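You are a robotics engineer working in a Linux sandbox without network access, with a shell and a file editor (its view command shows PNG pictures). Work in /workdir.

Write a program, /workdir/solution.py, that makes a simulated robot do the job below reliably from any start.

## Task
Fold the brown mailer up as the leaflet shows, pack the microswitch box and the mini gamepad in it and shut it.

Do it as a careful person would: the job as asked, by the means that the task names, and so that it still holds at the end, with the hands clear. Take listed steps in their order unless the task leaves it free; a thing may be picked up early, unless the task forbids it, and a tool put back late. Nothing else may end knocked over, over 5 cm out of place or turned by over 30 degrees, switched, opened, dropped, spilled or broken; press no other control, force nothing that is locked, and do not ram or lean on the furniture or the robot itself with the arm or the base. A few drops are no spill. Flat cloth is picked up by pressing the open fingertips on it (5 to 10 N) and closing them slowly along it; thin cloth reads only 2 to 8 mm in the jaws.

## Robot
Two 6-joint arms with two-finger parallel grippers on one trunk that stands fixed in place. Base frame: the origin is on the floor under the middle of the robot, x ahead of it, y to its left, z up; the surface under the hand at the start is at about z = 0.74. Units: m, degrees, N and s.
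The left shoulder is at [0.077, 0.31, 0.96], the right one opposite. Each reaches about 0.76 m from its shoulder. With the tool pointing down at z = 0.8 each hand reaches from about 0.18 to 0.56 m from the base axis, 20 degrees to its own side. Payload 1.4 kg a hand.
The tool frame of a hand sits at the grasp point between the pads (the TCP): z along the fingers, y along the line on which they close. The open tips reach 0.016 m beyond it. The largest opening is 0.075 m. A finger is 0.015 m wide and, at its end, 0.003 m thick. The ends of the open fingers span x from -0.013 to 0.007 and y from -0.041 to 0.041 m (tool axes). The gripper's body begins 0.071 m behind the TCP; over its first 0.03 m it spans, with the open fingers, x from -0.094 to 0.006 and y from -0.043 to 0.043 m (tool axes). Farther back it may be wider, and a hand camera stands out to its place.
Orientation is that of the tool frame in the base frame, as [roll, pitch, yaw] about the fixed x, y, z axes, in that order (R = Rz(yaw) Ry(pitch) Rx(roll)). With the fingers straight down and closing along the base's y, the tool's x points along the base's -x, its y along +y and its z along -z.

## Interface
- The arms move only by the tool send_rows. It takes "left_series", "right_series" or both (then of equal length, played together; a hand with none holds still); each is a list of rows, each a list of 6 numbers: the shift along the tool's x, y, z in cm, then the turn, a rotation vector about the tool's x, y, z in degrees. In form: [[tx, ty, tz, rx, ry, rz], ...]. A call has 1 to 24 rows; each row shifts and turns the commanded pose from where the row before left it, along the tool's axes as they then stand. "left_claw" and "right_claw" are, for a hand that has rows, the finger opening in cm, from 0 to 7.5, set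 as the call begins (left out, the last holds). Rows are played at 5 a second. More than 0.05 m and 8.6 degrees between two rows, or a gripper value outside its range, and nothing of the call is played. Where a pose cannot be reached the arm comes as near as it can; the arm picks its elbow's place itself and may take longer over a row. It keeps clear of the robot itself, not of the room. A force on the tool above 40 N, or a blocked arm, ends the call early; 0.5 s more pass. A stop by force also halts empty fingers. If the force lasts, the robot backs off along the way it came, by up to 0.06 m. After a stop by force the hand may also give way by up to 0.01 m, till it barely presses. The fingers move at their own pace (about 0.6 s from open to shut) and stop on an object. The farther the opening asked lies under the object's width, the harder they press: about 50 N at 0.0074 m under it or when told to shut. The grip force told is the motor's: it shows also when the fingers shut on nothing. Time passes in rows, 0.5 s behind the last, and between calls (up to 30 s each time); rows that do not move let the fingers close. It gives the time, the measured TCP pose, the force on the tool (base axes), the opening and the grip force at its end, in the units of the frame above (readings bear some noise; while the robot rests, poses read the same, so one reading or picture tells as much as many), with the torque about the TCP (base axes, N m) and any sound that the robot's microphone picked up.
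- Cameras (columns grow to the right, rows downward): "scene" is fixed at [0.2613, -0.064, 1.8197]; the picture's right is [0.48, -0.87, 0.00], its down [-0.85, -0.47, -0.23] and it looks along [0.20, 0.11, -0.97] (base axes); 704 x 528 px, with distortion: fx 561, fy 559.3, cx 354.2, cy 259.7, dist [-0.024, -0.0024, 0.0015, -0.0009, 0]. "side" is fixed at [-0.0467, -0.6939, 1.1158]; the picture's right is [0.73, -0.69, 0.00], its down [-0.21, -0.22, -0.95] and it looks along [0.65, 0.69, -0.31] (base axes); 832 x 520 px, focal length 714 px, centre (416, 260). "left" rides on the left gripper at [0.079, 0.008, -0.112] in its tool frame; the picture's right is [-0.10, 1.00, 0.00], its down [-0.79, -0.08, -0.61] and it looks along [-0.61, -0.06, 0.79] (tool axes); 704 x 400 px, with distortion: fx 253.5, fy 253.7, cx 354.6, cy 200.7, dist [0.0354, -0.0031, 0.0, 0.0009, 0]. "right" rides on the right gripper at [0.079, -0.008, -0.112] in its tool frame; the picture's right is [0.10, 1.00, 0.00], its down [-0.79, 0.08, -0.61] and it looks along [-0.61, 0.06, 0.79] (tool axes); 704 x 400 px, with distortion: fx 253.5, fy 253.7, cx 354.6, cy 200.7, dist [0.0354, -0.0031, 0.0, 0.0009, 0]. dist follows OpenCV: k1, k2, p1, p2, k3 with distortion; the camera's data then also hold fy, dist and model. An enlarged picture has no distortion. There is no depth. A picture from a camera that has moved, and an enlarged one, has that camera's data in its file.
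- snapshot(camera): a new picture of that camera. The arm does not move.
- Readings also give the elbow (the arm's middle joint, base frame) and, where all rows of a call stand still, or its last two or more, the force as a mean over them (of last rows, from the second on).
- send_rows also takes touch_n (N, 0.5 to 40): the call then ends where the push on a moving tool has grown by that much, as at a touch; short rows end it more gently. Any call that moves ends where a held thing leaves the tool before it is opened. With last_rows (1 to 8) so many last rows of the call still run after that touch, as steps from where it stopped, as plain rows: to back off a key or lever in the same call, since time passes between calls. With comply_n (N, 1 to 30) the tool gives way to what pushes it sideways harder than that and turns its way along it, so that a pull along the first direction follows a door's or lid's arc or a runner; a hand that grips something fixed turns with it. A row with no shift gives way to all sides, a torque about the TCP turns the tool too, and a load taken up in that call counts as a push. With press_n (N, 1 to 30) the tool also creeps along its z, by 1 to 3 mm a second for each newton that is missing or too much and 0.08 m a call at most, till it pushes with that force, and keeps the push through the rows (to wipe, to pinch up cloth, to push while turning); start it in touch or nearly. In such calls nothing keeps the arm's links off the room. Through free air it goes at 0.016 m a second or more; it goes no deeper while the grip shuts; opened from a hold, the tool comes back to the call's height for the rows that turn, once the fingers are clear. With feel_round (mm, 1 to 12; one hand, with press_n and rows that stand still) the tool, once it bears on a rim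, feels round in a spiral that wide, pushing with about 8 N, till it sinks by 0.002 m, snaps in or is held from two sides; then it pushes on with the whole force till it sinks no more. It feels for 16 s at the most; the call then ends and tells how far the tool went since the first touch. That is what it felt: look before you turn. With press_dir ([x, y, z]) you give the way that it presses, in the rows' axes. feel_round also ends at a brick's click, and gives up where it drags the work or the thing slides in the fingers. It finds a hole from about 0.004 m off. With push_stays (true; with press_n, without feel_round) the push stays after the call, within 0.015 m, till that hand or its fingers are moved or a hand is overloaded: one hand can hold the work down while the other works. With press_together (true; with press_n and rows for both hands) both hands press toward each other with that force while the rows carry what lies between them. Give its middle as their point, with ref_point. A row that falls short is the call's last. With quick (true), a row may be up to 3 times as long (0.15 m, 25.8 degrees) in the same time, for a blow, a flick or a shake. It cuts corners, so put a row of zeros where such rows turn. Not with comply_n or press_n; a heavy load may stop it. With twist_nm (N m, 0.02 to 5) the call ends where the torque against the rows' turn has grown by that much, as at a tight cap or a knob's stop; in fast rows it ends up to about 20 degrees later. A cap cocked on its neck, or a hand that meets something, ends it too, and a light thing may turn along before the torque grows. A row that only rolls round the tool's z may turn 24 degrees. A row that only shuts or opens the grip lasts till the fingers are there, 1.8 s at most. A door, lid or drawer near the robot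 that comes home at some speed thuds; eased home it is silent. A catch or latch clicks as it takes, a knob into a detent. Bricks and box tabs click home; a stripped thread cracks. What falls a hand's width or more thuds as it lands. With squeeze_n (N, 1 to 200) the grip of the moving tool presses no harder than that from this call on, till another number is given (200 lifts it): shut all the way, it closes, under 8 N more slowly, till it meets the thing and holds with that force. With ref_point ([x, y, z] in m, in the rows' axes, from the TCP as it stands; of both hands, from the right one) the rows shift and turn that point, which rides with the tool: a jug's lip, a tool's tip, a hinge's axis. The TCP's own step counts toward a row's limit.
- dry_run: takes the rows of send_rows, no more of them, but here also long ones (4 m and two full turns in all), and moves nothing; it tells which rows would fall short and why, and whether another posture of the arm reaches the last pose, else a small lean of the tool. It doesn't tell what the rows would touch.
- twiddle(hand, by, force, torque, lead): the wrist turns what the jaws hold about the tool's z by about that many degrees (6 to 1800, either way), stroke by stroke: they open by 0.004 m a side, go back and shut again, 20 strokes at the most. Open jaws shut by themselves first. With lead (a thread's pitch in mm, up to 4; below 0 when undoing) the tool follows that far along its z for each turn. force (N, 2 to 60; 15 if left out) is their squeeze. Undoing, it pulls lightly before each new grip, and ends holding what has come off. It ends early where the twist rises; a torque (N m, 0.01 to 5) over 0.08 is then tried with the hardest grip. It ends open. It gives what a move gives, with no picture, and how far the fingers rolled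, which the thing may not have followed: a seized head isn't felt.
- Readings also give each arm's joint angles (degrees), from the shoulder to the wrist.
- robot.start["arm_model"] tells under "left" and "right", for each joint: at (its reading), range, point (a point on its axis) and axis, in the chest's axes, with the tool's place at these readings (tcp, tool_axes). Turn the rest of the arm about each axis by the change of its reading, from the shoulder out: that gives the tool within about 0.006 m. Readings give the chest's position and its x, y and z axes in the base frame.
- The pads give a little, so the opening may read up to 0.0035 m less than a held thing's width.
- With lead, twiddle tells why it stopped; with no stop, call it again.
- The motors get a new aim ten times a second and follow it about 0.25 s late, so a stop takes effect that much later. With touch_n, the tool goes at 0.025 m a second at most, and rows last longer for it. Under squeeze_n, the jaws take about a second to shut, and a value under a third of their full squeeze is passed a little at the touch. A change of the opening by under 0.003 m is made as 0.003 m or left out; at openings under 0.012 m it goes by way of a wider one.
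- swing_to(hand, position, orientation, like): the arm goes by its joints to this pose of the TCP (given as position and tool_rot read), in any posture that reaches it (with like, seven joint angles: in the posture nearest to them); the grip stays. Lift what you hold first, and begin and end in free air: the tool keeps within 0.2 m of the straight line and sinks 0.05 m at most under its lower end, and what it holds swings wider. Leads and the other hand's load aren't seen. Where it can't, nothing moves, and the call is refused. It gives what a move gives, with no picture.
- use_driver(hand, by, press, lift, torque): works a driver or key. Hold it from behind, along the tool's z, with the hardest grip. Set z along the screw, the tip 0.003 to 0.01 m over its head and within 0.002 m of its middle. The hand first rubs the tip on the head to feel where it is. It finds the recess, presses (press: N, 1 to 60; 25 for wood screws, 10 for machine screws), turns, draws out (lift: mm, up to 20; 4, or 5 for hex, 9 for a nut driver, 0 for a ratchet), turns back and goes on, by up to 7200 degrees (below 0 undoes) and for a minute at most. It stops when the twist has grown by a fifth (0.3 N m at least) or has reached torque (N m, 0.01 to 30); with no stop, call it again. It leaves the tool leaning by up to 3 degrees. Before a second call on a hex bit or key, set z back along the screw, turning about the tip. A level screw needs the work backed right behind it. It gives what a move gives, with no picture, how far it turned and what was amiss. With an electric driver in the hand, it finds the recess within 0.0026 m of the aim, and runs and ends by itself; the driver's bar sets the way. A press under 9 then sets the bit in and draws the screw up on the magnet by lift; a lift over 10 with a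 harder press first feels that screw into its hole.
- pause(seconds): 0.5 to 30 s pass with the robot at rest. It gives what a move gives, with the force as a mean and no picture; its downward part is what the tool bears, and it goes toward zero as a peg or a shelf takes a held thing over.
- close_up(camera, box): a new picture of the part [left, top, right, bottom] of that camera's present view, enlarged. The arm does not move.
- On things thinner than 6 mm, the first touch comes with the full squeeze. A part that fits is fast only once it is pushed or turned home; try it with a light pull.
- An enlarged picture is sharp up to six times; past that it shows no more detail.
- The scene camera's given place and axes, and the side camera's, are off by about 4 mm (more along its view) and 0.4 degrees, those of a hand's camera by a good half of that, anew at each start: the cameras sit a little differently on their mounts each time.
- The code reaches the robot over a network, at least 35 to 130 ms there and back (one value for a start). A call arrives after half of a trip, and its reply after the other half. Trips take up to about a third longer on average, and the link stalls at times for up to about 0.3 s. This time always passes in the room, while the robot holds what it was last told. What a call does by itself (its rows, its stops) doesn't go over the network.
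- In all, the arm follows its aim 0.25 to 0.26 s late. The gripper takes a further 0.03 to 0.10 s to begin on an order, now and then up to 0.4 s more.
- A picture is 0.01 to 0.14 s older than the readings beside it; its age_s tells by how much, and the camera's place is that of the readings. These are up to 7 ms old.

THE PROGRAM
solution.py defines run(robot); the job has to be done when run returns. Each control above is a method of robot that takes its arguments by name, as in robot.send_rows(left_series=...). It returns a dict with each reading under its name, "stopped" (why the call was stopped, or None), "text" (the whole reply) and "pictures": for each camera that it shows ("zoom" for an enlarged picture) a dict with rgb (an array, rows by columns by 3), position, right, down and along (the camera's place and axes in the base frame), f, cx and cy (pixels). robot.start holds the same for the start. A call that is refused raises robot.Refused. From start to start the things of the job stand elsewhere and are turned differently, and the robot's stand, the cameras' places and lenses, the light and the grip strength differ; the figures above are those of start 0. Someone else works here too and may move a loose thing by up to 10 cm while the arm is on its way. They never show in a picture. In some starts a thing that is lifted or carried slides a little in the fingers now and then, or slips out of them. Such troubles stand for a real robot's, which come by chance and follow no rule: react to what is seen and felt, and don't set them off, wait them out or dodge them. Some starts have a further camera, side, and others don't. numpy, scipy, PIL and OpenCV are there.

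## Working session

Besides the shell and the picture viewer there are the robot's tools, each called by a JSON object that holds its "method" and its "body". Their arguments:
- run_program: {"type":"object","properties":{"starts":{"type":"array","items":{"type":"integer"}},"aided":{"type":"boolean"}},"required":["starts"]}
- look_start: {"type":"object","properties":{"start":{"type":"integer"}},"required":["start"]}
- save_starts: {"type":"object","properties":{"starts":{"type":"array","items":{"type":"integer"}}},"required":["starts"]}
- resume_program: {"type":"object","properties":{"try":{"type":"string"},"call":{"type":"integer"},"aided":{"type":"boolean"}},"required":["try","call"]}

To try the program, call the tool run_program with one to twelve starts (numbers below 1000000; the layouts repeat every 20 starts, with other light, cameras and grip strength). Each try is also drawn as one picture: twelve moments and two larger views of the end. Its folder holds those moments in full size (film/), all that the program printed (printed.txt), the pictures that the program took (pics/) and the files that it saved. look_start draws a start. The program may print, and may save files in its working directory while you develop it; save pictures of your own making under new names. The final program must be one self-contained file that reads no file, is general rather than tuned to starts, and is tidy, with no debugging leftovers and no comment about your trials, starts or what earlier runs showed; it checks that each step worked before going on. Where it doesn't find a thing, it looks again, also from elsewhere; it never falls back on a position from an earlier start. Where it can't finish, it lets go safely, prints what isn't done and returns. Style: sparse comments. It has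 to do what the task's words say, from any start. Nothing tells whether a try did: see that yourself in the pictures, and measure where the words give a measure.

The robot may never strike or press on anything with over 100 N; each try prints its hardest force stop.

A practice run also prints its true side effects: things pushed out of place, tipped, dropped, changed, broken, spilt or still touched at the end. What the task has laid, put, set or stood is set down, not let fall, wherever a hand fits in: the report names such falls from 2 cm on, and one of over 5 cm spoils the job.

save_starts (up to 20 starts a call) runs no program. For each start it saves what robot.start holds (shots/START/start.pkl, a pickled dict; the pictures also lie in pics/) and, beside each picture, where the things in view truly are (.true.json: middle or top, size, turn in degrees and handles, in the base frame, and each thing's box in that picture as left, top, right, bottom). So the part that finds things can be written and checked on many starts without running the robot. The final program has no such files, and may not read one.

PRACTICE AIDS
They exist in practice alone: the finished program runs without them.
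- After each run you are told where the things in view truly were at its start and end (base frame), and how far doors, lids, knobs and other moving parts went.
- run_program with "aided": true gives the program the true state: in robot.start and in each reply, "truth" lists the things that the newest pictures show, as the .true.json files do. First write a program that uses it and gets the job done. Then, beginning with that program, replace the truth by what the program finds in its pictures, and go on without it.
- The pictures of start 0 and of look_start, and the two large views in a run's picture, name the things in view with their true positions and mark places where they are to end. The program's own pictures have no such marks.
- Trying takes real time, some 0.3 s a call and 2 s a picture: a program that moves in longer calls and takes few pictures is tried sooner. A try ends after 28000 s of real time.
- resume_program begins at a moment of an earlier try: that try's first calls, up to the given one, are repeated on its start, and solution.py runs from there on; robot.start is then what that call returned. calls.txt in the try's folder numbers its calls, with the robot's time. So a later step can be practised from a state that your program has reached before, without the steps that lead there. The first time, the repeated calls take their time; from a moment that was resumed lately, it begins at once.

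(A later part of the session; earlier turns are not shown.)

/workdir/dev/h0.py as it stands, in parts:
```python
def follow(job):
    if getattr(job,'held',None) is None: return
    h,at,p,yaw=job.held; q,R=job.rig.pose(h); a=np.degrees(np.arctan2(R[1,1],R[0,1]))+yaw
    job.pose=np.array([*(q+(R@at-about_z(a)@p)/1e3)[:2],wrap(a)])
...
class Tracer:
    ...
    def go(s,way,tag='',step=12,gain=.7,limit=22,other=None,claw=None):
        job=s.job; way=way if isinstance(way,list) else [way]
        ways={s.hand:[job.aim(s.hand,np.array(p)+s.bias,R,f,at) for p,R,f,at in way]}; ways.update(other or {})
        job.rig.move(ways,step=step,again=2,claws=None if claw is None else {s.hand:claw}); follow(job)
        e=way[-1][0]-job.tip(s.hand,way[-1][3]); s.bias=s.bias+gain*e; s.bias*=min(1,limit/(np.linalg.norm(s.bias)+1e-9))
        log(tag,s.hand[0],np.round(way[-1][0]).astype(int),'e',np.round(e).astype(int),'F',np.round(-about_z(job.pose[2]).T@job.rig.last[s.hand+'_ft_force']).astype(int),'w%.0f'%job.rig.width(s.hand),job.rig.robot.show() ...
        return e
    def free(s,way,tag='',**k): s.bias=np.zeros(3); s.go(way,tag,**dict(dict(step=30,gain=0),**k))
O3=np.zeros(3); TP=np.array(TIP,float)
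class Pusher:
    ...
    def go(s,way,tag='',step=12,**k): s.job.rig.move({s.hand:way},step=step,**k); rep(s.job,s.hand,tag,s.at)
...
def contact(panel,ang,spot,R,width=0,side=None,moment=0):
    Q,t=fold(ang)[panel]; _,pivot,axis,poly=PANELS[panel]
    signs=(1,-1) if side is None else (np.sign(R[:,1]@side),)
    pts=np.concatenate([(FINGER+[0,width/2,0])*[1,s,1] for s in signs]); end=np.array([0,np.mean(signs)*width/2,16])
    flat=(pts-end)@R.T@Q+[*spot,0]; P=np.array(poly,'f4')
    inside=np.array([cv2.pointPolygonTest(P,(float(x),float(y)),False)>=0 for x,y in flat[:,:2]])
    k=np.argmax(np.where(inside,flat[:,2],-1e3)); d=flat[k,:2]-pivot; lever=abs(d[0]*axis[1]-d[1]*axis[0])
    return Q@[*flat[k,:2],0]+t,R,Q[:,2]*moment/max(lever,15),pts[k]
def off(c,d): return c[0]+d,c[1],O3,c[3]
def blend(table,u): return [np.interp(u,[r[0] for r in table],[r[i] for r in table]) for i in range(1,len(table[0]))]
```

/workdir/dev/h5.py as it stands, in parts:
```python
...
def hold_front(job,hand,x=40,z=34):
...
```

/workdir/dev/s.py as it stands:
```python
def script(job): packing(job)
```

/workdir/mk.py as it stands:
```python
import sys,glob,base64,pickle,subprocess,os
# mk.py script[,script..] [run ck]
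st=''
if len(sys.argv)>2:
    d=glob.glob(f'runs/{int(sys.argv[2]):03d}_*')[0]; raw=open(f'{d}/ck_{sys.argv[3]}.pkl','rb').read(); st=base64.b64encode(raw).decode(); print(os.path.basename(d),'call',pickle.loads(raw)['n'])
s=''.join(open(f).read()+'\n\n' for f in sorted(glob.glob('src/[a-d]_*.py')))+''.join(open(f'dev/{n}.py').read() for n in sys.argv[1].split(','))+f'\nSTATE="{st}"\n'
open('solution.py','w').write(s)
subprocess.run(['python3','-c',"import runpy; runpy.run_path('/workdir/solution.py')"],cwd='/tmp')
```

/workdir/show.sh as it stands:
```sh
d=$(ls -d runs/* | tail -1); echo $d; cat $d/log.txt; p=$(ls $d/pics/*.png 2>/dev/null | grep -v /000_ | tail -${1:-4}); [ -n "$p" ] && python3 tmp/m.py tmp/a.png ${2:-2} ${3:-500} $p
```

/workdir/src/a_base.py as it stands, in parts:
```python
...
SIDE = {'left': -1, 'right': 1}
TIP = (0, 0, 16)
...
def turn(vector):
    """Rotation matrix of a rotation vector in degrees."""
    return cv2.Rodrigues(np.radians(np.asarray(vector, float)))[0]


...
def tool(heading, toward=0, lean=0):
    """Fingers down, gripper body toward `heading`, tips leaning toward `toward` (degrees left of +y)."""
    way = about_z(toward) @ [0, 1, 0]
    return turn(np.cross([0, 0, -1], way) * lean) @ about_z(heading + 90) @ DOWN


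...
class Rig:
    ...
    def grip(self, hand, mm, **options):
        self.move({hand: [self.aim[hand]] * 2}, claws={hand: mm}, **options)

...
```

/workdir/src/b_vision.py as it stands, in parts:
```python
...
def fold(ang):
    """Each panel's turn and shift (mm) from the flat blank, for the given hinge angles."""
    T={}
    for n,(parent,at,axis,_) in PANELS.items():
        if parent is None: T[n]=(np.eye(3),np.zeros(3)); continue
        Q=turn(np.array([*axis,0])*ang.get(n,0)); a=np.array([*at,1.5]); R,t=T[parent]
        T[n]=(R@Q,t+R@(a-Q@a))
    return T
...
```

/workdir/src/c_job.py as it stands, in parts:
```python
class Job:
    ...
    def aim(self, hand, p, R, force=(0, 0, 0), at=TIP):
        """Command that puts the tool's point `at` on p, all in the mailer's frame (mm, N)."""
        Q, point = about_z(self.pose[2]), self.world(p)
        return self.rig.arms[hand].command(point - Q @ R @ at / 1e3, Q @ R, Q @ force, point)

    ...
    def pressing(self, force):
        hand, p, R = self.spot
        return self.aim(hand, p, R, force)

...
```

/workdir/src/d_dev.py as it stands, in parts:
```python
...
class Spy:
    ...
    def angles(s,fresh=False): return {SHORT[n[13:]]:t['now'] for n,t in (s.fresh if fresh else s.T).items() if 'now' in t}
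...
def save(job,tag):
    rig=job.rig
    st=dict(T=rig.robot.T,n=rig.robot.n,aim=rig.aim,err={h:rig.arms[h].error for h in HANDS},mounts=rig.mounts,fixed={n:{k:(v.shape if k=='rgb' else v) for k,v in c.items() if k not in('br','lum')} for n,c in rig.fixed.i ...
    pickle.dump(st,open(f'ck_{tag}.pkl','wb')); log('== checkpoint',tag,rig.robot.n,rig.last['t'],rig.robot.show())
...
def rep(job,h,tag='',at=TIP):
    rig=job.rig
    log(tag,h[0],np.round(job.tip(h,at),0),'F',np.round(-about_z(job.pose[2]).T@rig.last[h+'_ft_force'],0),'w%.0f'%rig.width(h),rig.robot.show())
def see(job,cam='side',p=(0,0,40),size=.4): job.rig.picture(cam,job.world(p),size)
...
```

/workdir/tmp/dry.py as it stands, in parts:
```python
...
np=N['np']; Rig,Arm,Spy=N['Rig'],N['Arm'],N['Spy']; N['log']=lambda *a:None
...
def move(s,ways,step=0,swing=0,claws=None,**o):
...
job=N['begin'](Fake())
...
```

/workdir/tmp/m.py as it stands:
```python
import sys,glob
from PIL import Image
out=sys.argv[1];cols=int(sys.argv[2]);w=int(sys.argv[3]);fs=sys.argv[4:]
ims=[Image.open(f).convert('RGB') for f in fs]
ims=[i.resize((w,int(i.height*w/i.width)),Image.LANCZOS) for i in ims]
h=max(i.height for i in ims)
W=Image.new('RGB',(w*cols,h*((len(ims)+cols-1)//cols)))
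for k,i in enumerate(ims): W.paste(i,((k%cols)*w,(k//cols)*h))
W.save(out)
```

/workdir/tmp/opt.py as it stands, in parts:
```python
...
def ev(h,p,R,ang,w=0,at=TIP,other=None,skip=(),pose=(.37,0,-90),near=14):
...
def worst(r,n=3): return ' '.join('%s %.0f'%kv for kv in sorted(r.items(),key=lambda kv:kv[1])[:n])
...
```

{"method": "resume_program", "body": {"try": "049_start7", "call": 162, "aided": true}}

```text
start 7: the program ran to its end; ended at 461 s after 47 calls; force stops 0; side effects: mailer front is still touched; picture: runs/051_start7/film.png
truly, at the start (base frame, m): brown mailer middle [0.412, -0.028, 0.741], turned -83.0 degrees; microswitch box middle [0.514, -0.332, 0.748], turned -22.0 degrees; brown mailer inside top [0.416, -0.027, 0.743], turned -83.0 degrees; mini gamepad middle [0.439, 0.347, 0.748], turned -146.0 degrees; brown mailer right front ear middle [0.347, -0.145, 0.741], turned to -0.0 degrees (shut 90.0, open 0.0); brown mailer front wall middle [0.332, -0.038, 0.741], turned to 0.0 degrees (shut 90.0, open 0.0); brown mailer right outer wall middle [0.428, -0.145, 0.741], turned to -0.0 degrees (shut 90.0, open 0.0); brown mailer right wall top middle [0.432, -0.177, 0.741], turned to -0.0 degrees (shut 90.0, open 0.0); brown mailer right inner wall middle [0.436, -0.209, 0.741], turned to -0.0 degrees (shut 90.0, open 0.0); brown mailer left front ear middle [0.32, 0.069, 0.741], turned to -0.0 degrees (shut 90.0, open 0.0); brown mailer right back ear middle [0.505, -0.124, 0.741], turned to 0.0 degrees (shut 90.0, open 0.0); brown mailer back wall middle [0.493, -0.017, 0.741], turned to -0.0 degrees (shut 90.0, open 0.0); brown mailer left outer wall middle [0.397, 0.089, 0.741], turned to -0.0 degrees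 (shut 90.0, open 0.0); brown mailer left wall top middle [0.393, 0.122, 0.741], turned to -0.0 degrees (shut 90.0, open 0.0); brown mailer left back ear middle [0.477, 0.089, 0.741], turned to 0.0 degrees (shut 90.0, open 0.0); brown mailer right lid wing middle [0.584, -0.105, 0.741], turned to 0.0 degrees (shut 90.0, open 0.0)
truly, at the end (base frame, m): brown mailer middle [0.401, -0.005, 0.742], turned -89.0 degrees; microswitch box middle [0.402, -0.008, 0.751], turned 91.0 degrees; brown mailer inside top [0.405, -0.005, 0.743], turned -89.0 degrees; mini gamepad middle [0.402, 0.002, 0.768], turned 91.0 degrees; brown mailer front wall middle [0.349, -0.006, 0.771], turned to 89.9 degrees (shut 90.0, open 0.0); brown mailer left inner wall middle [0.399, 0.076, 0.773], turned to 99.0 degrees (shut 90.0, open 0.0); brown mailer left wall top middle [0.399, 0.08, 0.801], turned to 80.2 degrees (shut 90.0, open 0.0); brown mailer left outer wall middle [0.399, 0.084, 0.771], turned to 89.6 degrees (shut 90.0, open 0.0); brown mailer left back ear middle [0.428, 0.081, 0.77], turned to 89.4 degrees (shut 90.0, open 0.0); brown mailer back wall middle [0.452, -0.004, 0.771], turned to 89.5 degrees (shut 90.0, open 0.0); brown mailer left lid wing middle [0.452, 0.094, 0.851], turned to -0.2 degrees (shut 90.0, open 0.0); brown mailer lid middle [0.454, -0.004, 0.85], turned to -0.9 degrees (shut 90.0, open 0.0); brown mailer right front ear middle [0.373, -0.091, 0.77], turned to 89.4 degrees (shut 90.0, open 0.0); brown mailer right inner wall middle [0.402, -0.086, 0.772], turned to 94.5 degrees (shut 90.0, open 0.0); brown mailer right wall top middle [0.402, -0.09, 0.801], turned to 84.8 degrees (shut 90.0, open 0.0); brown mailer right outer wall middle [0.402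, -0.094, 0.771], turned to 89.5 degrees (shut 90.0, open 0.0)
truly, parts that move: brown mailer right front ear turns from 90 (shut) to 0 (open) degrees: -0 at the start, -0 to 89.4 on the way, 89.4 at the end; brown mailer front wall turns from 90 (shut) to 0 (open) degrees: 0 at the start, 0 to 91 on the way, 89.9 at the end; brown mailer right outer wall turns from 90 (shut) to 0 (open) degrees: -0 at the start, -0 to 89.5 on the way, 89.5 at the end; brown mailer right wall top turns from 90 (shut) to 0 (open) degrees: -0 at the start, -0 to 84.9 on the way, 84.8 at the end; brown mailer right inner wall turns from 90 (shut) to 0 (open) degrees: -0 at the start, -0 to 94.5 on the way, 94.5 at the end; brown mailer left front ear turns from 90 (shut) to 0 (open) degrees: -0 at the start, -0 to 89.5 on the way, 89.5 at the end; brown mailer right back ear turns from 90 (shut) to 0 (open) degrees: 0 at the start, 0 to 89.4 on the way, 89.4 at the end; brown mailer back wall turns from 90 (shut) to 0 (open) degrees: -0 at the start, -0 to 89.5 on the way, 89.5 at the end
```

```bash
cd /workdir && sh show.sh 4 2 600 | cut -c1-200
```

```text
runs/051_start7
slid [   0.397    0.001 -117.004] l [-39. -52.  36.] F [ 1. -1. -1.] w2 back=89 bearL=89 bearR=89 front=91 innerL=99 lid=-1 outerL=90 outerR=90 topL=80 topR=85 | 0.397 -0.003 -117 tilt 1
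pick [-0.349 -2.219  8.216]
w 51.1 16.8
over r [ 4 -2 80] e [ 1  4 -2] F [-8  2  1] w51 back=89 bearR=89 fearR=89 front=91 innerL=99 innerR=94 lid=-1 outerR=90 topL=80 topR=85 | 0.398 -0.003 -117
fix r [ 4 -1 72] e [ 1  3 -3] F [ 6 -2  0] w51 back=89 bearR=89 fearR=89 front=91 innerL=99 innerR=94 lid=-1 outerL=90 outerR=90 topL=80 topR=85 | 0.398 -0.003 -117
in r [ 4  1 25] e [-1  1 -1] F [ 1  0 -2] w51 back=89 bearL=89 bearR=89 fearR=89 front=91 innerL=99 innerR=94 lid=-1 outerL=90 outerR=90 topL=80 topR=85 | 0.398 -0.003 -117
down r [ 4  1 11] e [-1  0  2] F [ 2  0 -1] w51 back=89 bearL=89 bearR=89 fearL=90 fearR=89 front=91 innerL=99 innerR=94 outerL=90 outerR=90 topL=80 topR=85 | 0.398 -0.003 -117
open r [ 4  1 11] e [ 0 -1  0] F [-1  0  0] w59 back=89 bearL=89 bearR=89 fearL=90 fearR=89 front=90 innerL=99 innerR=94 outerL=90 outerR=90 topL=80 topR=85 | 0.398 -0.003 -117
up r [ 4 -3 85] e [-2 -1  7] F [-9  2  1] w59 back=89 bearR=89 fearR=89 front=90 innerL=99 innerR=94 lid=-1 outerR=90 topL=80 topR=85 | 0.398 -0.003 -117
away r [134 -29 100] e [0 2 1] F [ 8 -3  0] w59 back=89 bearR=89 fearR=89 front=90 innerL=99 innerR=94 lid=-1 outerR=90 topL=80 topR=85 | 0.398 -0.003 -117
{'name': 'microswitch box', 'centre': [0.398, -0.007, 0.751], 'size': [0.084, 0.052, 0.017], 'yaw': 64.0, 'tilt': 0, 'foot_top_z': [0.743, 0.76]}
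== checkpoint packright 182 403.2 back=89 bearR=89 fearR=89 front=90 innerL=99 innerR=94 lid=-1 outerR=90 topL=80 topR=85 | 0.398 -0.003 -117
over r [ 40 -50  34] e [-2  2 -1] F [-5  1 -3] w35 back=89 bearR=89 fearR=89 front=90 innerL=99 innerR=94 lid=-1 outerL=90 outerR=90 topL=80 topR=85 | 0.398 -0.003 -117
press r [ 39. -52.  37.] F [  3.  -1. -11.] w2 back=89 bearR=89 fearR=89 front=90 innerL=99 innerR=94 lid=-1 outerL=90 outerR=90 topL=80 topR=85 | 0.399 -0.004 -117
alone r [ 38. -54.  37.] F [  3.  -1. -11.] w2 back=89 bearR=89 fearR=89 front=90 innerL=99 innerR=94 lid=-1 outerL=90 outerR=90 topL=80 topR=85 | 0.399 -0.004 -117
slid [  0.399   0.    -62.14 ] r [ 38. -54.  35.] F [ 1.  1. -1.] w2 back=89 bearR=89 fearR=89 front=90 innerL=99 innerR=94 lid=-1 outerL=90 outerR=90 topL=80 topR=85 | 0.400 0.000 -62
pick [-1.731  1.299  6.399]
w 47.6 16.4
over l [-4 -2 80] e [-2  4  1] F [10  4  1] w48 back=89 bearL=89 fearR=89 front=90 innerL=99 innerR=94 lid=-1 outerL=90 outerR=90 topL=80 topR=85 | 0.399 0.000 -62
fix l [-4 -1 72] e [-2  6 -1] F [-1  0  0] w48 back=89 bearL=89 bearR=89 fearR=89 front=90 innerL=99 innerR=94 lid=-1 outerL=90 outerR=90 topL=80 topR=85 | 0.399 0.000 -62
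in l [-4  1 40] e [-1  2 -1] F [ 0  0 -2] w48 back=89 bearL=89 bearR=89 fearR=89 front=90 innerL=99 innerR=94 lid=-1 outerL=90 outerR=90 topL=80 topR=85 | 0.399 0.000 -62
down l [-4  1 26] e [ 1  0 -2] F [ 1  0 -4] w48 back=89 bearL=89 bearR=89 fearR=89 front=90 innerL=99 innerR=94 lid=-1 outerL=90 outerR=90 topL=80 topR=85 | 0.399 0.000 -62
open l [-4  1 26] e [ 1 -1  0] F [-4 -2  1] w55 back=89 bearL=89 bearR=89 fearR=89 front=90 innerL=99 innerR=94 lid=-1 outerL=90 outerR=90 topL=80 topR=85 | 0.399 0.000 -62
up l [-4 -3 85] e [ 3 -4  7] F [0 0 1] w55 back=89 bearL=89 front=90 innerL=99 innerR=94 lid=-1 outerL=90 outerR=90 topL=80 topR=85 | 0.399 0.000 -62
away l [-134  -29  100] e [0 3 3] F [-5 -2  0] w55 back=89 bearL=89 fearR=89 front=90 innerL=99 innerR=94 lid=-1 outerL=90 topL=80 topR=85 | 0.399 0.000 -62
{'name': 'mini gamepad', 'centre': [0.397, 0.006, 0.768], 'size': [0.11, 0.048, 0.017], 'yaw': 118.0, 'tilt': 0, 'foot_top_z': [0.76, 0.777]}
== checkpoint packleft 205 450.4 back=89 bearL=89 fearR=89 front=90 innerL=99 innerR=94 lid=-1 outerL=90 topL=80 topR=85 | 0.399 0.000 -62
over l [-40 -50  34] e [2 3 1] F [ 5  1 -2] w34 back=89 bearL=89 fearR=89 front=90 innerL=99 innerR=94 lid=-1 outerL=90 outerR=90 topL=80 topR=85 | 0.399 0.000 -62
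press l [-38. -53.  35.] F [  1.   0. -14.] w2 back=90 bearL=89 fearR=89 front=90 innerL=99 innerR=94 outerL=90 outerR=90 topL=80 topR=85 | 0.400 0.000 -62
alone l [-38. -54.  35.] F [  1.   0. -14.] w2 back=90 bearL=89 fearR=89 front=90 innerL=99 innerR=94 outerL=90 outerR=90 topL=80 topR=85 | 0.400 0.000 -62
slid [  0.399  -0.    -89.185] l [-38. -54.  33.] F [ 1.  2. -0.] w2 back=90 bearL=89 fearR=89 front=90 innerL=99 innerR=94 outerL=90 outerR=90 topL=80 topR=85 | 0.401 -0.005 -89
== checkpoint packed 209 461.1 back=90 bearL=89 fearR=89 front=90 innerL=99 innerR=94 outerL=90 outerR=90 topL=80 topR=85 | 0.401 -0.005 -89
== checkpoint end 209 461.1 back=90 bearL=89 fearR=89 front=90 innerL=99 innerR=94 outerL=90 outerR=90 topL=80 topR=85 | 0.401 -0.005 -89
```

View /workdir/tmp/a.png

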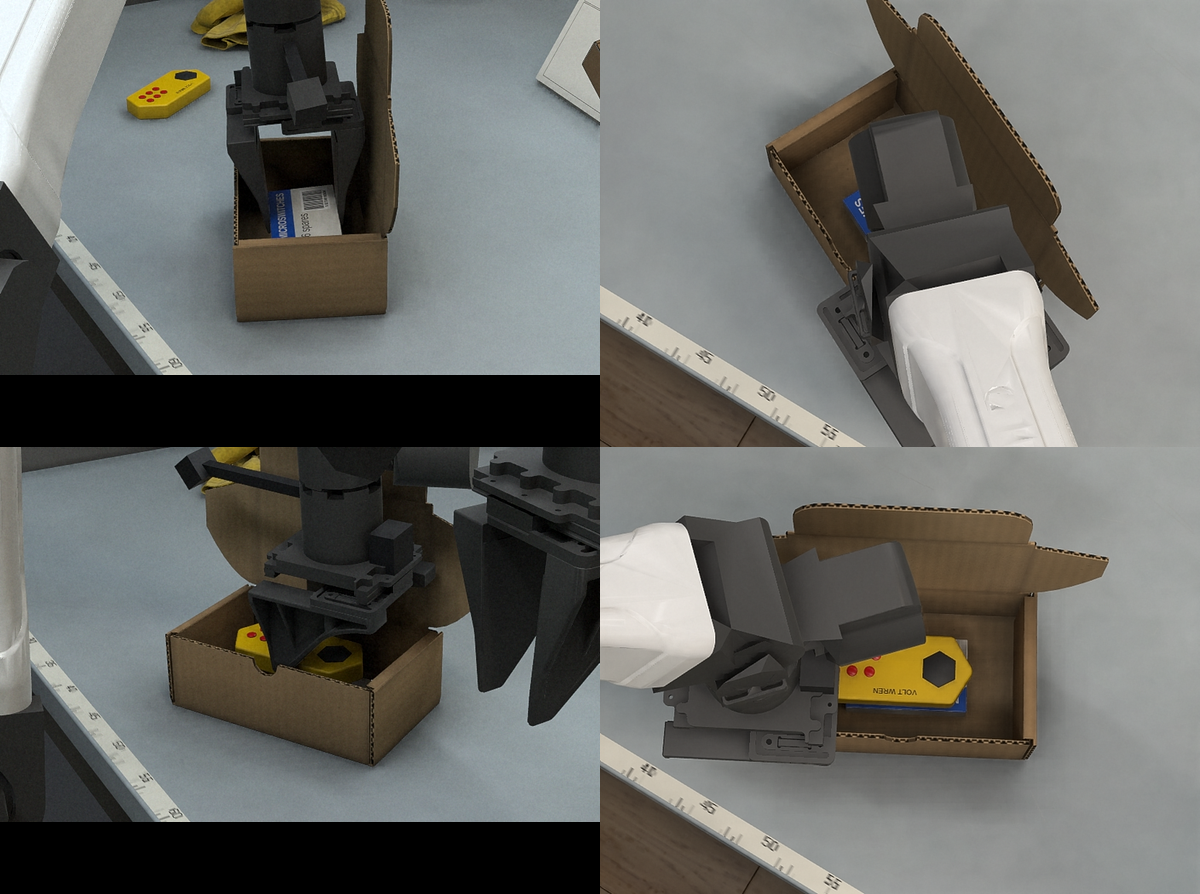

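```bash
cd /workdir
cat > tmp/t.py <<'E'
exec(open('/workdir/tmp/opt.py').read())
Job=None
exec(open('/workdir/dev/h0.py').read())
base={'front':90,'back':90}
for n in 'LR': base.update({'fear'+n:90,'bear'+n:90,'outer'+n:90,'top'+n:85,'inner'+n:95})
for pose in ((.40,0,-90),(.43,0,-90)):
 for hx,hl in ((-40,36),(-55,45)):
  other=('left',np.array([hx,-50,34.]),tool(-90,-90,hl),3,np.array(TIP))
  print(pose,hx,hl)
  for phi,g in ((0,(-30,60,58)),(45,(-30,60,58)),(90,(-15,40,52)),(125,(0,15,50)),(155,(0,20,60)),(175,(0,20,60)),(175,(0,0,50)),(175,(60,30,60)),(175,(30,30,50))):
    ang=dict(base,wingR=phi); p,R,f,at=contact('wingR',ang,(76.7+36,170),tool(*g),moment=45)
    print('  ',phi,g,p,worst(ev('right',p,R,ang,0,at,other,pose=pose,skip=('wingR',)),4))
E
python3 tmp/t.py
```

```text
(0.4, 0, -90) -40 36
   0 (-30, 60, 58) [126.  53. 132.] lid:finger 32 tuck:finger 39 ik 44 back:finger 58
   45 (-30, 60, 58) [104.  27. 122.] lid:finger 37 tuck:finger 43 ik 44 back:finger 60
   90 (-15, 40, 52) [ 78.  11. 119.] lid:finger 30 tuck:finger 35 ik 36 topR:finger 61
   125 (0, 15, 50) [ 59.  23. 125.] tuck:finger 25 lid:finger 27 ik 44 arm 47
   155 (0, 20, 60) [ 45.  35. 125.] lid:finger 17 tuck:finger 20 ik 37 arm 39
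   175 (0, 20, 60) [ 44.  47. 124.] lid:finger 6 tuck:finger 9 arm 34 outerR:cam 39
   175 (0, 0, 50) [ 39.  47. 125.] tuck:finger 2 lid:finger 5 arm 13 ik 56
   175 (60, 30, 60) [ 38.  47. 125.] lid:finger 10 tuck:finger 16 arm 34 ik 40
   175 (30, 30, 50) [ 41.  47. 125.] tuck:finger 0 lid:finger 3 arm 46 ik 50
(0.4, 0, -90) -55 45
   0 (-30, 60, 58) [126.  53. 132.] lid:finger 32 tuck:finger 39 ik 44 back:finger 58
   45 (-30, 60, 58) [104.  27. 122.] lid:finger 37 tuck:finger 43 ik 44 back:finger 60
   90 (-15, 40, 52) [ 78.  11. 119.] lid:finger 30 tuck:finger 35 ik 36 topR:finger 61
   125 (0, 15, 50) [ 59.  23. 125.] tuck:finger 25 lid:finger 27 ik 44 topR:finger 59
   155 (0, 20, 60) [ 45.  35. 125.] lid:finger 17 tuck:finger 20 ik 37 outerR:cam 49
   175 (0, 20, 60) [ 44.  47. 124.] lid:finger 6 tuck:finger 9 outerR:cam 39 innerR:cam 39
   175 (0, 0, 50) [ 39.  47. 125.] tuck:finger 2 lid:finger 5 arm 37 ik 56
   175 (60, 30, 60) [ 38.  47. 125.] lid:finger 10 tuck:finger 16 ik 40 front:cam 46
   175 (30, 30, 50) [ 41.  47. 125.] tuck:finger 0 lid:finger 3 ik 50 back:finger 61
(0.43, 0, -90) -40 36
   0 (-30, 60, 58) [126.  53. 132.] lid:finger 32 tuck:finger 39 ik 44 back:finger 58
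   45 (-30, 60, 58) [104.  27. 122.] lid:finger 37 tuck:finger 43 ik 45 back:finger 60
   90 (-15, 40, 52) [ 78.  11. 119.] lid:finger 30 tuck:finger 35 ik 43 topR:finger 61
   125 (0, 15, 50) [ 59.  23. 125.] tuck:finger 25 lid:finger 27 arm 47 ik 49
   155 (0, 20, 60) [ 45.  35. 125.] lid:finger 17 tuck:finger 20 arm 39 ik 42
   175 (0, 20, 60) [ 44.  47. 124.] lid:finger 6 tuck:finger 9 arm 34 outerR:cam 39
   175 (0, 0, 50) [ 39.  47. 125.] tuck:finger 2 lid:finger 5 arm 13 ik 58
   175 (60, 30, 60) [ 38.  47. 125.] lid:finger 10 tuck:finger 16 arm 34 ik 46
   175 (30, 30, 50) [ 41.  47. 125.] tuck:finger 0 lid:finger 3 arm 48 ik 56
(0.43, 0, -90) -55 45
   0 (-30, 60, 58) [126.  53. 132.] lid:finger 32 tuck:finger 39 ik 44 back:finger 58
   45 (-30, 60, 58) [104.  27. 122.] lid:finger 37 tuck:finger 43 ik 45 back:finger 60
   90 (-15, 40, 52) [ 78.  11. 119.] lid:finger 30 tuck:finger 35 ik 43 topR:finger 61
   125 (0, 15, 50) [ 59.  23. 125.] tuck:finger 25 lid:finger 27 ik 49 topR:finger 59
   155 (0, 20, 60) [ 45.  35. 125.] lid:finger 17 tuck:finger 20 ik 42 outerR:cam 49
   175 (0, 20, 60) [ 44.  47. 124.] lid:finger 6 tuck:finger 9 outerR:cam 39 innerR:cam 39
   175 (0, 0, 50) [ 39.  47. 125.] tuck:finger 2 lid:finger 5 arm 37 ik 58
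   175 (60, 30, 60) [ 38.  47. 125.] lid:finger 10 tuck:finger 16 ik 46 front:cam 46
   175 (30, 30, 50) [ 41.  47. 125.] tuck:finger 0 lid:finger 3 ik 56 back:finger 61
```

```bash
cd /workdir && cat > dev/h7.py <<'E'
def wing(job,hand,top=178):
    s=SIDE[hand]; n='wing'+hand[0].upper(); T=Tracer(job,hand)
    table=((0,-30,60,58,36),(45,-30,60,58,36),(90,-15,40,52,36),(125,0,20,55,36),(160,0,20,60,36))
    def C(phi,M=55):
        h,t,l,r=blend(table,phi); return contact(n,{'back':90,n:phi},(s*(76.7+r),170),tool(s*h,s*t,l),moment=M)
    c=C(0); T.free([off(c,[s*70,-20,20]),off(c,[s*35,12,5]),off(c,[0,10,0])],'start',claw=0)
    for phis in ((0,20,40),(60,80),(100,120),(140,160),(top,)): T.go([C(p) for p in phis],phis[-1],8,gain=.3)
    see(job,'scene',(0,0,100),.4)
    job.rig.robot.pause(seconds=4); rep(job,hand,'held')
    T.bias*=0; T.go([C(p,M=0) for p in (150,130,110,90,70)],'back',15,gain=0); c=C(70); T.free([off(c,[s*30,0,10]),off(c,[s*60,-50,10])],'away'); see(job,'scene',(0,0,100),.4); save(job,n)
def wings(job):
    rig=job.rig; rig.move({'left':job.pressing((0,0,-10))},step=6); follow(job)
    wing(job,'right'); hold_front(job,'right'); wing(job,'left')
E
echo "def script(job): wings(job)" > dev/s.py; python3 mk.py h0,h2,h3,h4,h5,h6,h7,s 51 packed; python3 tmp/dry.py back=88 x=.40
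```

```text
051_start7 call 209
649/648/606/514/510 point 2 arms 13 finger-finger
649/648/606/209 point 0 arms 5 finger-finger
649/648/607 point 0 arms 5 finger-finger
649/648/609/602 point 0 arms 5 finger-finger
649/648/609/602/209 point 0 arms 13 finger-finger
dry ok
```

{"method": "resume_program", "body": {"try": "051_start7", "call": 209, "aided": true}}

```text
start 7: the program ran to its end; ended at 520 s after 29 calls; force stops 0; side effects: mailer front is still touched; picture: runs/052_start7/film.png
truly, at the start (base frame, m): brown mailer middle [0.412, -0.028, 0.741], turned -83.0 degrees; microswitch box middle [0.514, -0.332, 0.748], turned -22.0 degrees; brown mailer inside top [0.416, -0.027, 0.743], turned -83.0 degrees; mini gamepad middle [0.439, 0.347, 0.748], turned -146.0 degrees; brown mailer right front ear middle [0.347, -0.145, 0.741], turned to -0.0 degrees (shut 90.0, open 0.0); brown mailer front wall middle [0.332, -0.038, 0.741], turned to 0.0 degrees (shut 90.0, open 0.0); brown mailer right outer wall middle [0.428, -0.145, 0.741], turned to -0.0 degrees (shut 90.0, open 0.0); brown mailer right wall top middle [0.432, -0.177, 0.741], turned to -0.0 degrees (shut 90.0, open 0.0); brown mailer right inner wall middle [0.436, -0.209, 0.741], turned to -0.0 degrees (shut 90.0, open 0.0); brown mailer left front ear middle [0.32, 0.069, 0.741], turned to -0.0 degrees (shut 90.0, open 0.0); brown mailer right back ear middle [0.505, -0.124, 0.741], turned to 0.0 degrees (shut 90.0, open 0.0); brown mailer back wall middle [0.493, -0.017, 0.741], turned to -0.0 degrees (shut 90.0, open 0.0); brown mailer left outer wall middle [0.397, 0.089, 0.741], turned to -0.0 degrees (shut 90.0, open 0.0); brown mailer left wall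 top middle [0.393, 0.122, 0.741], turned to -0.0 degrees (shut 90.0, open 0.0); brown mailer left back ear middle [0.477, 0.089, 0.741], turned to 0.0 degrees (shut 90.0, open 0.0); brown mailer right lid wing middle [0.584, -0.105, 0.741], turned to 0.0 degrees (shut 90.0, open 0.0)
truly, at the end (base frame, m): brown mailer middle [0.402, -0.005, 0.742], turned -89.0 degrees; microswitch box middle [0.403, -0.008, 0.751], turned 92.0 degrees; mini gamepad middle [0.403, 0.002, 0.768], turned 91.0 degrees; brown mailer front wall middle [0.35, -0.006, 0.771], turned to 89.6 degrees (shut 90.0, open 0.0); brown mailer right inner wall middle [0.403, -0.086, 0.772], turned to 94.5 degrees (shut 90.0, open 0.0); brown mailer right wall top middle [0.404, -0.09, 0.801], turned to 84.7 degrees (shut 90.0, open 0.0); brown mailer right outer wall middle [0.404, -0.093, 0.771], turned to 89.5 degrees (shut 90.0, open 0.0); brown mailer right back ear middle [0.433, -0.089, 0.77], turned to 89.4 degrees (shut 90.0, open 0.0); brown mailer right lid wing middle [0.436, -0.078, 0.851], turned to 98.6 degrees (shut 90.0, open 0.0); brown mailer back wall middle [0.454, -0.004, 0.771], turned to 89.1 degrees (shut 90.0, open 0.0); brown mailer left wall top middle [0.4, 0.081, 0.801], turned to 80.4 degrees (shut 90.0, open 0.0); brown mailer left lid wing middle [0.433, 0.07, 0.851], turned to 96.9 degrees (shut 90.0, open 0.0); brown mailer lid middle [0.456, -0.004, 0.85], turned to -1.4 degrees (shut 90.0, open 0.0); brown mailer left front ear middle [0.371, 0.08, 0.77], turned to 89.4 degrees (shut 90.0, open 0.0); brown mailer left outer wall middle [0.4, 0.084, 0.771], turned to 89.6 degrees (shut 90.0, open 0.0); brown mailer left inner wall middle [0.4, 0.077, 0.773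], turned to 98.8 degrees (shut 90.0, open 0.0)
truly, parts that move: brown mailer right front ear turns from 90 (shut) to 0 (open) degrees: -0 at the start, -0 to 89.5 on the way, 89.4 at the end; brown mailer front wall turns from 90 (shut) to 0 (open) degrees: 0 at the start, 0 to 91.3 on the way, 89.6 at the end; brown mailer right outer wall turns from 90 (shut) to 0 (open) degrees: -0 at the start, -0 to 89.6 on the way, 89.5 at the end; brown mailer right wall top turns from 90 (shut) to 0 (open) degrees: -0 at the start, -0 to 84.9 on the way, 84.7 at the end; brown mailer right inner wall turns from 90 (shut) to 0 (open) degrees: -0 at the start, -0 to 94.5 on the way, 94.5 at the end; brown mailer left front ear turns from 90 (shut) to 0 (open) degrees: -0 at the start, -0 to 89.4 on the way, 89.4 at the end; brown mailer right back ear turns from 90 (shut) to 0 (open) degrees: 0 at the start, 0 to 89.5 on the way, 89.4 at the end; brown mailer back wall turns from 90 (shut) to 0 (open) degrees: -0 at the start, -0 to 91.3 on the way, 89.1 at the end
```

```bash
cd /workdir && sh show.sh 4 2 600 | sed -E 's/(bear|fear|inner|outer|top)[LR]=[0-9]+ //g' | cut -c1-200
```

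```text
runs/052_start7
start r [126  63 132] e [-1  0 -5] F [ 0  0 -1] w0 back=90 front=90 | 0.401 -0.005 -89
40 r [105  30 122] e [-2  0  3] F [-1 -4  2] w0 back=91 front=91 wingR=21 | 0.401 -0.005 -89 tilt 2
80 r [ 85  12 119] e [-9 -7  2] F [-3 -5  2] w0 front=91 lid=4 wingR=54 | 0.401 -0.005 -89 tilt 2
120 r [ 61  22 125] e [-10   0   0] F [-4 -1 -1] w0 front=90 wingR=112 | 0.401 -0.005 -89 tilt 1
160 r [ 44  38 125] e [ 3  4 -3] F [-2  2 -1] w0 front=90 lid=-4 wingR=153 | 0.401 -0.005 -89
178 r [ 44  49 124] e [ 3  1 -5] F [-2  7 -2] w0 back=89 front=90 lid=-5 wingR=169 | 0.401 -0.005 -89
held r [ 38.  45. 124.] F [-2.  7. -2.] w0 back=89 front=90 lid=-5 wingR=169 | 0.401 -0.005 -89
back r [ 91  15 120] e [ 0  2 -1] F [ 0  6 -2] w0 front=90 lid=-2 wingR=99 | 0.401 -0.005 -89
away r [151 -35 130] e [ 0 -1  0] F [ 0 -5  2] w0 back=89 front=90 lid=-2 wingR=99 | 0.401 -0.005 -89
== checkpoint wingR 221 483.6 back=89 front=90 lid=-2 wingR=99 | 0.401 -0.005 -89
over r [ 40 -50  34] e [ 0  1 -3] F [-2  1 -1] w35 back=89 front=90 wingR=99 | 0.401 -0.005 -89
press r [ 37. -53.  37.] F [ -0.  -2. -12.] w2 back=89 front=90 wingR=99 | 0.402 -0.004 -89
alone r [ 37. -53.  37.] F [  1.  -2. -13.] w2 back=89 front=90 lid=-1 wingR=99 | 0.402 -0.004 -89
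start l [-126   63  132] e [ 0  1 -2] F [ 2 -2 -2] w0 back=89 front=90 wingR=99 | 0.402 -0.004 -89
40 l [-105   30  122] e [2 0 5] F [ 0  4 -1] w0 front=91 wingL=23 wingR=99 | 0.402 -0.004 -89 tilt 2
80 l [-85  12 119] e [ 6 -4  3] F [ 1 -3  1] w0 front=91 wingL=59 wingR=99 | 0.402 -0.004 -89 tilt 2
120 l [-61  22 125] e [ 8 -1  0] F [4 1 4] w0 front=90 wingL=112 | 0.402 -0.004 -89 tilt 1
160 l [-44  38 125] e [-1  2 -2] F [ 2  2 -1] w0 front=90 lid=-4 wingL=150 | 0.402 -0.005 -89
178 l [-44  49 124] e [-3  1 -2] F [ 2  3 -1] w0 back=89 front=90 lid=-5 wingL=166 | 0.402 -0.005 -89
held l [-38.  44. 122.] F [ 2.  3. -1.] w0 back=89 front=90 lid=-5 wingL=166 | 0.402 -0.005 -89
back l [-91  15 120] e [1 3 2] F [-1  2 -1] w0 front=90 wingL=97 | 0.402 -0.005 -89
away l [-151  -35  130] e [-1  0  0] F [ 0 -5  3] w0 back=89 front=90 lid=-1 wingL=97 wingR=99 | 0.402 -0.005 -89
== checkpoint wingL 238 519.4 back=89 front=90 lid=-1 wingL=97 wingR=99 | 0.402 -0.005 -89
== checkpoint end 238 519.4 back=89 front=90 lid=-1 wingL=97 wingR=99 | 0.402 -0.005 -89
```

View /workdir/tmp/a.png

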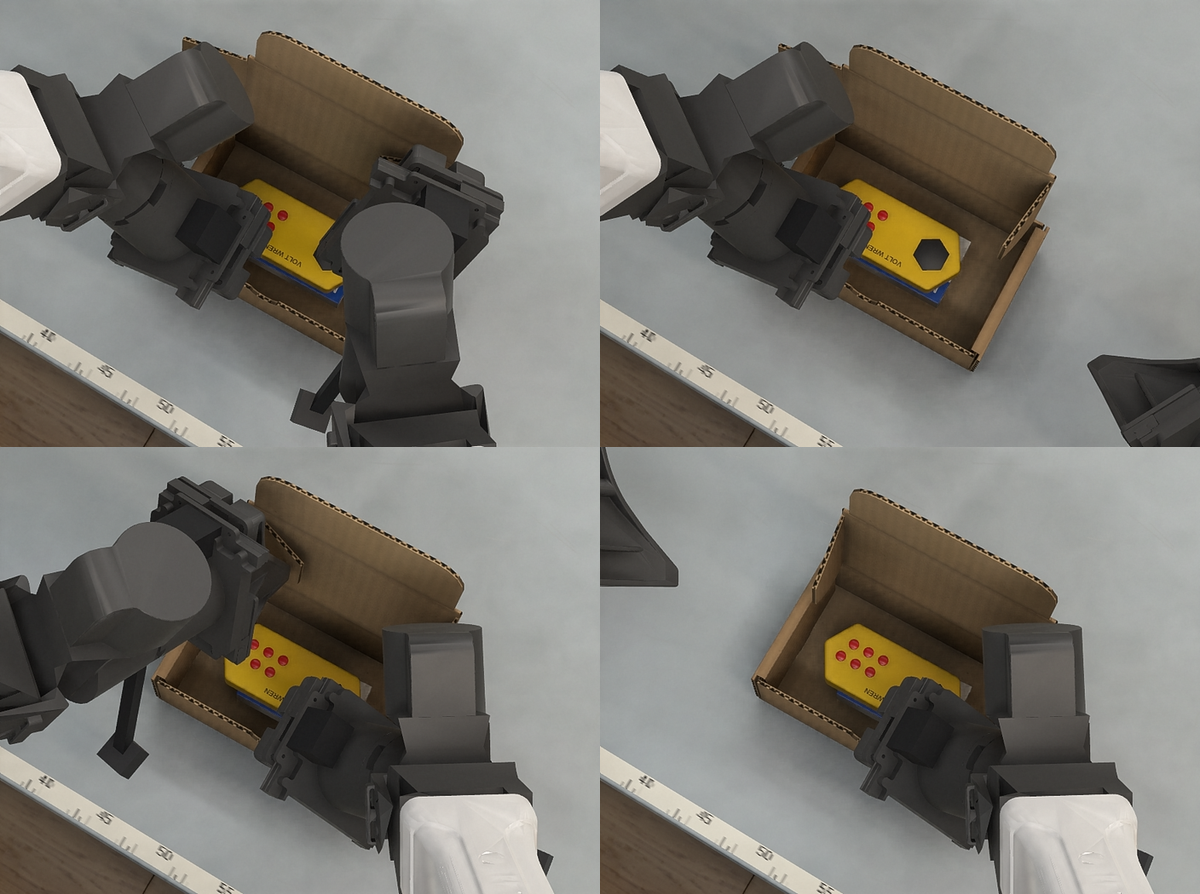

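```bash
cd /workdir
cat > dev/h8.py <<'E'
def on(panel,ang,spot,z=1.5):
    Q,t=fold(ang)[panel]; return Q@[*spot,z]+t
def tilt_lid(job,hand,top=48):
    rig=job.rig; s=SIDE[hand]; T=Tracer(job,hand); R0=tool(s*90,s*90,25)
    P=lambda L,y=236,f=0,x=25:(on('tuck',{'back':90,'lid':L},(s*x,y)),turn([L,0,0])@R0,np.array([0,0,-f]),TP)
    T.free([off(P(0),[s*120,-30,10]),off(P(0),[s*70,-5,45]),P(0,280,0,45)],'over',claw=36); T.free(P(0),'down',step=15); rig.grip(hand,0)
    for Ls in ((0,8,16,24),(32,40,top)): T.go([P(L,f=3) for L in Ls],Ls[-1],8,gain=.3)
    return T,P
def shut(job,A='left',B='right'):
    rig=job.rig; s=SIDE[B]
    TB,P=tilt_lid(job,B); TA=Tracer(job,A); RA=tool(-s*90,-s*100,25)
    def a(L,f=(0,-3,-10)): p,R,_,at=contact('lid',{'back':90,'lid':L},(-s*10,110.6+16),RA); return p,R,np.array(f,float),at
    TA.free([off(a(48),[-s*120,20,70]),off(a(48),[0,10,25]),off(a(48),[0,4,6])],'A',claw=0); TA.go(a(48,(0,-1,-3)),'touch',4,gain=0); TA.go(a(48),'press',5,gain=0)
    see(job,'side',(0,0,80),.45)
    rig.grip(B,30); TB.free([off(P(48,285,0,45),O3)],'off',step=15); save(job,'lid48')
    finish(job,A,B)
def finish(job,A='left',B='right'):
    rig=job.rig; s=SIDE[B]; TA=Tracer(job,A); TB=Tracer(job,B); RA=tool(-s*90,-s*100,25)
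    def a(L,f=(0,-3,-10)): p,R,_,at=contact('lid',{'back':90,'lid':L},(-s*10,110.6+16),RA); return p,R,np.array(f,float),at
    def b(L,t,M=0,d=36):
        back=np.interp(L+t,(50,100,170),(-5,10,35))
        return contact('tuck',{'back':90,'lid':L,'tuck':t},(s*10,209.8+d),turn([back,0,0])@tool(s*90,s*90,30),moment=M)
    def go(states,tag,step=8): TB.go([b(*x) for x in states],tag,step,gain=0,other={A:[job.aim(A,*a(x[0])) for x in states]}); rep(job,A,'   A',a(50)[3])
    L=rig.robot.angles()['lid']
    TB.free([off(b(40,0),[s*30,-30,50]),off(b(40,0),[0,0,25])],'above',claw=0)
    go([(50,0,20),(62,0,40),(75,0,50),(86,3,60)],'shut')
    go([(86,20,170),(85,40,180),(83,60,190),(78,75,200)],'fold'); see(job,'side',(0,0,80),.45)
    go([(70,82,200),(60,88,200),(52,95,200)],'lift'); see(job,'side',(0,0,80),.45)
    go([(51,108,200),(52,120,200)],'in'); see(job,'side',(0,0,80),.45)
    go([(58,118,180),(66,112,150)],'down'); see(job,'side',(0,0,80),.45); save(job,'tucked')
    TB.free([off(b(66,112),[0,-15,8]),off(b(66,112),[s*10,-15,50])],'away',step=15)
    c=lambda L,f:(*contact('lid',{'back':90,'lid':L},(s*15,195),tool(s*90,s*90,25))[:2],np.array([0,0,-f]),TP)
    TB.free(off(c(60,0),[0,0,8]),'over')
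    for Ls,f in (((66,74,82),3),((90,),6),((90,),14)): TB.go([c(L,f) for L in Ls],'close',6,gain=0,other={A:[job.aim(A,*a(L,(0,0,-6))) for L in Ls]})
    rig.robot.pause(seconds=5); see(job,'side',(0,0,80),.45)
    TB.free([c(90,0),off(c(90,0),[s*20,0,50]),off(c(90,0),[s*140,0,90])],'clear',step=15,other={A:[job.aim(A,*off(a(90),d)) for d in (O3,[-s*20,0,50],[-s*140,0,90])]})
    rig.robot.pause(seconds=10); see(job,'side',(0,0,80),.45); rep(job,B,'end')
E
echo "def script(job): job.held=None; let_go(job,job.spot); job.locate(); shut(job)" > dev/s.py; python3 mk.py h0,h2,h3,h4,h5,h6,h7,h8,s 52 wingL; python3 tmp/dry.py back=88 x=.40
```

```text
052_start7 call 238
686/664/673/514/510 point 0 arms 22 j4-body
686/664/674/671/510 point 0 arms 0 j4-j5
686/664/681/514/510 point 0 arms -16 j4-j5
686/664/682/510 point 0 arms -13 j4-j5
686/664/684/514/510 point 0 arms 3 body-body
dry ok
```

```bash
cd /workdir && cat > tmp/t.py <<'E'
exec(open('/workdir/tmp/opt.py').read())
exec(open('/workdir/dev/h0.py').read())
base={'front':90,'back':90,'wingL':92,'wingR':92}
for n in 'LR': base.update({'fear'+n:90,'bear'+n:90,'outer'+n:90,'top'+n:85,'inner'+n:95})
pose=(.41,0,-90)
for ga in ((-90,-100,25),(-90,-90,35),(-90,-100,38),(-60,-100,35),(-90,-75,35)):
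 for lb in (30,40,48):
  res=[]
  for L,t in ((40,0),(86,3),(83,60),(60,88),(52,120),(66,112)):
    ang=dict(base,lid=L,tuck=t); pa,Ra,_,aa=contact('lid',ang,(-12,126.6),tool(*ga))
    back=np.interp(L+t,(50,100,170),(0,10,35))
    p,R,f,at=contact('tuck',ang,(12,245.8),turn([back,0,0])@tool(90,90,lb))
    r=ev('right',p,R,ang,0,at,('left',pa,Ra,0,aa),pose=pose,skip=('tuck',)); res.append('%d/%d %s'%(L,t,worst(r,1)))
  ang=dict(base,lid=48); ra=ev('left',*contact('lid',ang,(-12,126.6),tool(*ga))[:2],ang,0,aa,pose=pose)
  print(ga,lb,' | '.join(res),'|| A',worst(ra,2))
E
python3 tmp/t.py
```

```text
(-90, -100, 25) 30 40/0 arm 0 | 86/3 front:finger 35 | 83/60 front:finger 20 | 60/88 lid:finger 25 | 52/120 lid:finger 16 | 66/112 front:finger 9 || A lid:finger 7 back:finger 21
(-90, -100, 25) 40 40/0 arm 9 | 86/3 front:finger 34 | 83/60 front:finger 19 | 60/88 lid:finger 24 | 52/120 lid:finger 14 | 66/112 front:finger 8 || A lid:finger 7 back:finger 21
(-90, -100, 25) 48 40/0 arm 17 | 86/3 front:finger 33 | 83/60 front:finger 19 | 60/88 lid:finger 22 | 52/120 lid:finger 12 | 66/112 front:finger 6 || A lid:finger 7 back:finger 21
(-90, -90, 35) 30 40/0 arm 10 | 86/3 front:finger 35 | 83/60 front:finger 20 | 60/88 lid:finger 25 | 52/120 lid:finger 16 | 66/112 front:finger 9 || A lid:finger 7 back:finger 23
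(-90, -90, 35) 40 40/0 arm 16 | 86/3 front:finger 34 | 83/60 front:finger 19 | 60/88 lid:finger 24 | 52/120 lid:finger 14 | 66/112 front:finger 8 || A lid:finger 7 back:finger 23
(-90, -90, 35) 48 40/0 arm 16 | 86/3 front:finger 33 | 83/60 front:finger 19 | 60/88 lid:finger 22 | 52/120 lid:finger 12 | 66/112 front:finger 6 || A lid:finger 7 back:finger 23
(-90, -100, 38) 30 40/0 arm 21 | 86/3 front:finger 35 | 83/60 front:finger 20 | 60/88 lid:finger 25 | 52/120 lid:finger 16 | 66/112 front:finger 9 || A lid:finger 8 back:finger 22
(-90, -100, 38) 40 40/0 arm 28 | 86/3 front:finger 34 | 83/60 front:finger 19 | 60/88 lid:finger 24 | 52/120 lid:finger 14 | 66/112 front:finger 8 || A lid:finger 8 back:finger 22
(-90, -100, 38) 48 40/0 arm 28 | 86/3 front:finger 33 | 83/60 front:finger 19 | 60/88 lid:finger 22 | 52/120 lid:finger 12 | 66/112 front:finger 6 || A lid:finger 8 back:finger 22
(-60, -100, 35) 30 40/0 arm 31 | 86/3 front:finger 35 | 83/60 front:finger 20 | 60/88 lid:finger 25 | 52/120 lid:finger 16 | 66/112 front:finger 9 || A lid:finger 9 back:finger 21
(-60, -100, 35) 40 40/0 lid:finger 41 | 86/3 front:finger 34 | 83/60 front:finger 19 | 60/88 lid:finger 24 | 52/120 lid:finger 14 | 66/112 front:finger 8 || A lid:finger 9 back:finger 21
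(-60, -100, 35) 48 40/0 lid:finger 39 | 86/3 front:finger 33 | 83/60 front:finger 19 | 60/88 lid:finger 22 | 52/120 lid:finger 12 | 66/112 front:finger 6 || A lid:finger 9 back:finger 21
(-90, -75, 35) 30 40/0 arm 3 | 86/3 arm 26 | 83/60 front:finger 20 | 60/88 lid:finger 25 | 52/120 lid:finger 16 | 66/112 front:finger 9 || A lid:finger 5 tuck:body 14
(-90, -75, 35) 40 40/0 arm 3 | 86/3 arm 29 | 83/60 front:finger 19 | 60/88 lid:finger 24 | 52/120 lid:finger 14 | 66/112 front:finger 8 || A lid:finger 5 tuck:body 14
(-90, -75, 35) 48 40/0 arm 3 | 86/3 arm 33 | 83/60 front:finger 19 | 60/88 lid:finger 22 | 52/120 lid:finger 12 | 66/112 front:finger 6 || A lid:finger 5 tuck:body 14
```

```bash
cd /workdir && sed -i 's/RA=tool(-s\*90,-s\*100,25)/RA=tool(-s*65,-s*100,33)/g; s/(-5,10,35))/(0,10,35))/; s/turn(\[back,0,0\])@tool(s\*90,s\*90,30)/turn([back,0,0])@tool(s*90,s*90,40)/; s/(s\*15,195),tool(s\*90,s\*90,25)/(s*15,195),tool(s*90,s*90,35)/' dev/h8.py; python3 mk.py h0,h2,h3,h4,h5,h6,h7,h8,s 52 wingL; python3 tmp/dry.py back=88 x=.40
```

```text
052_start7 call 238
dry ok
```

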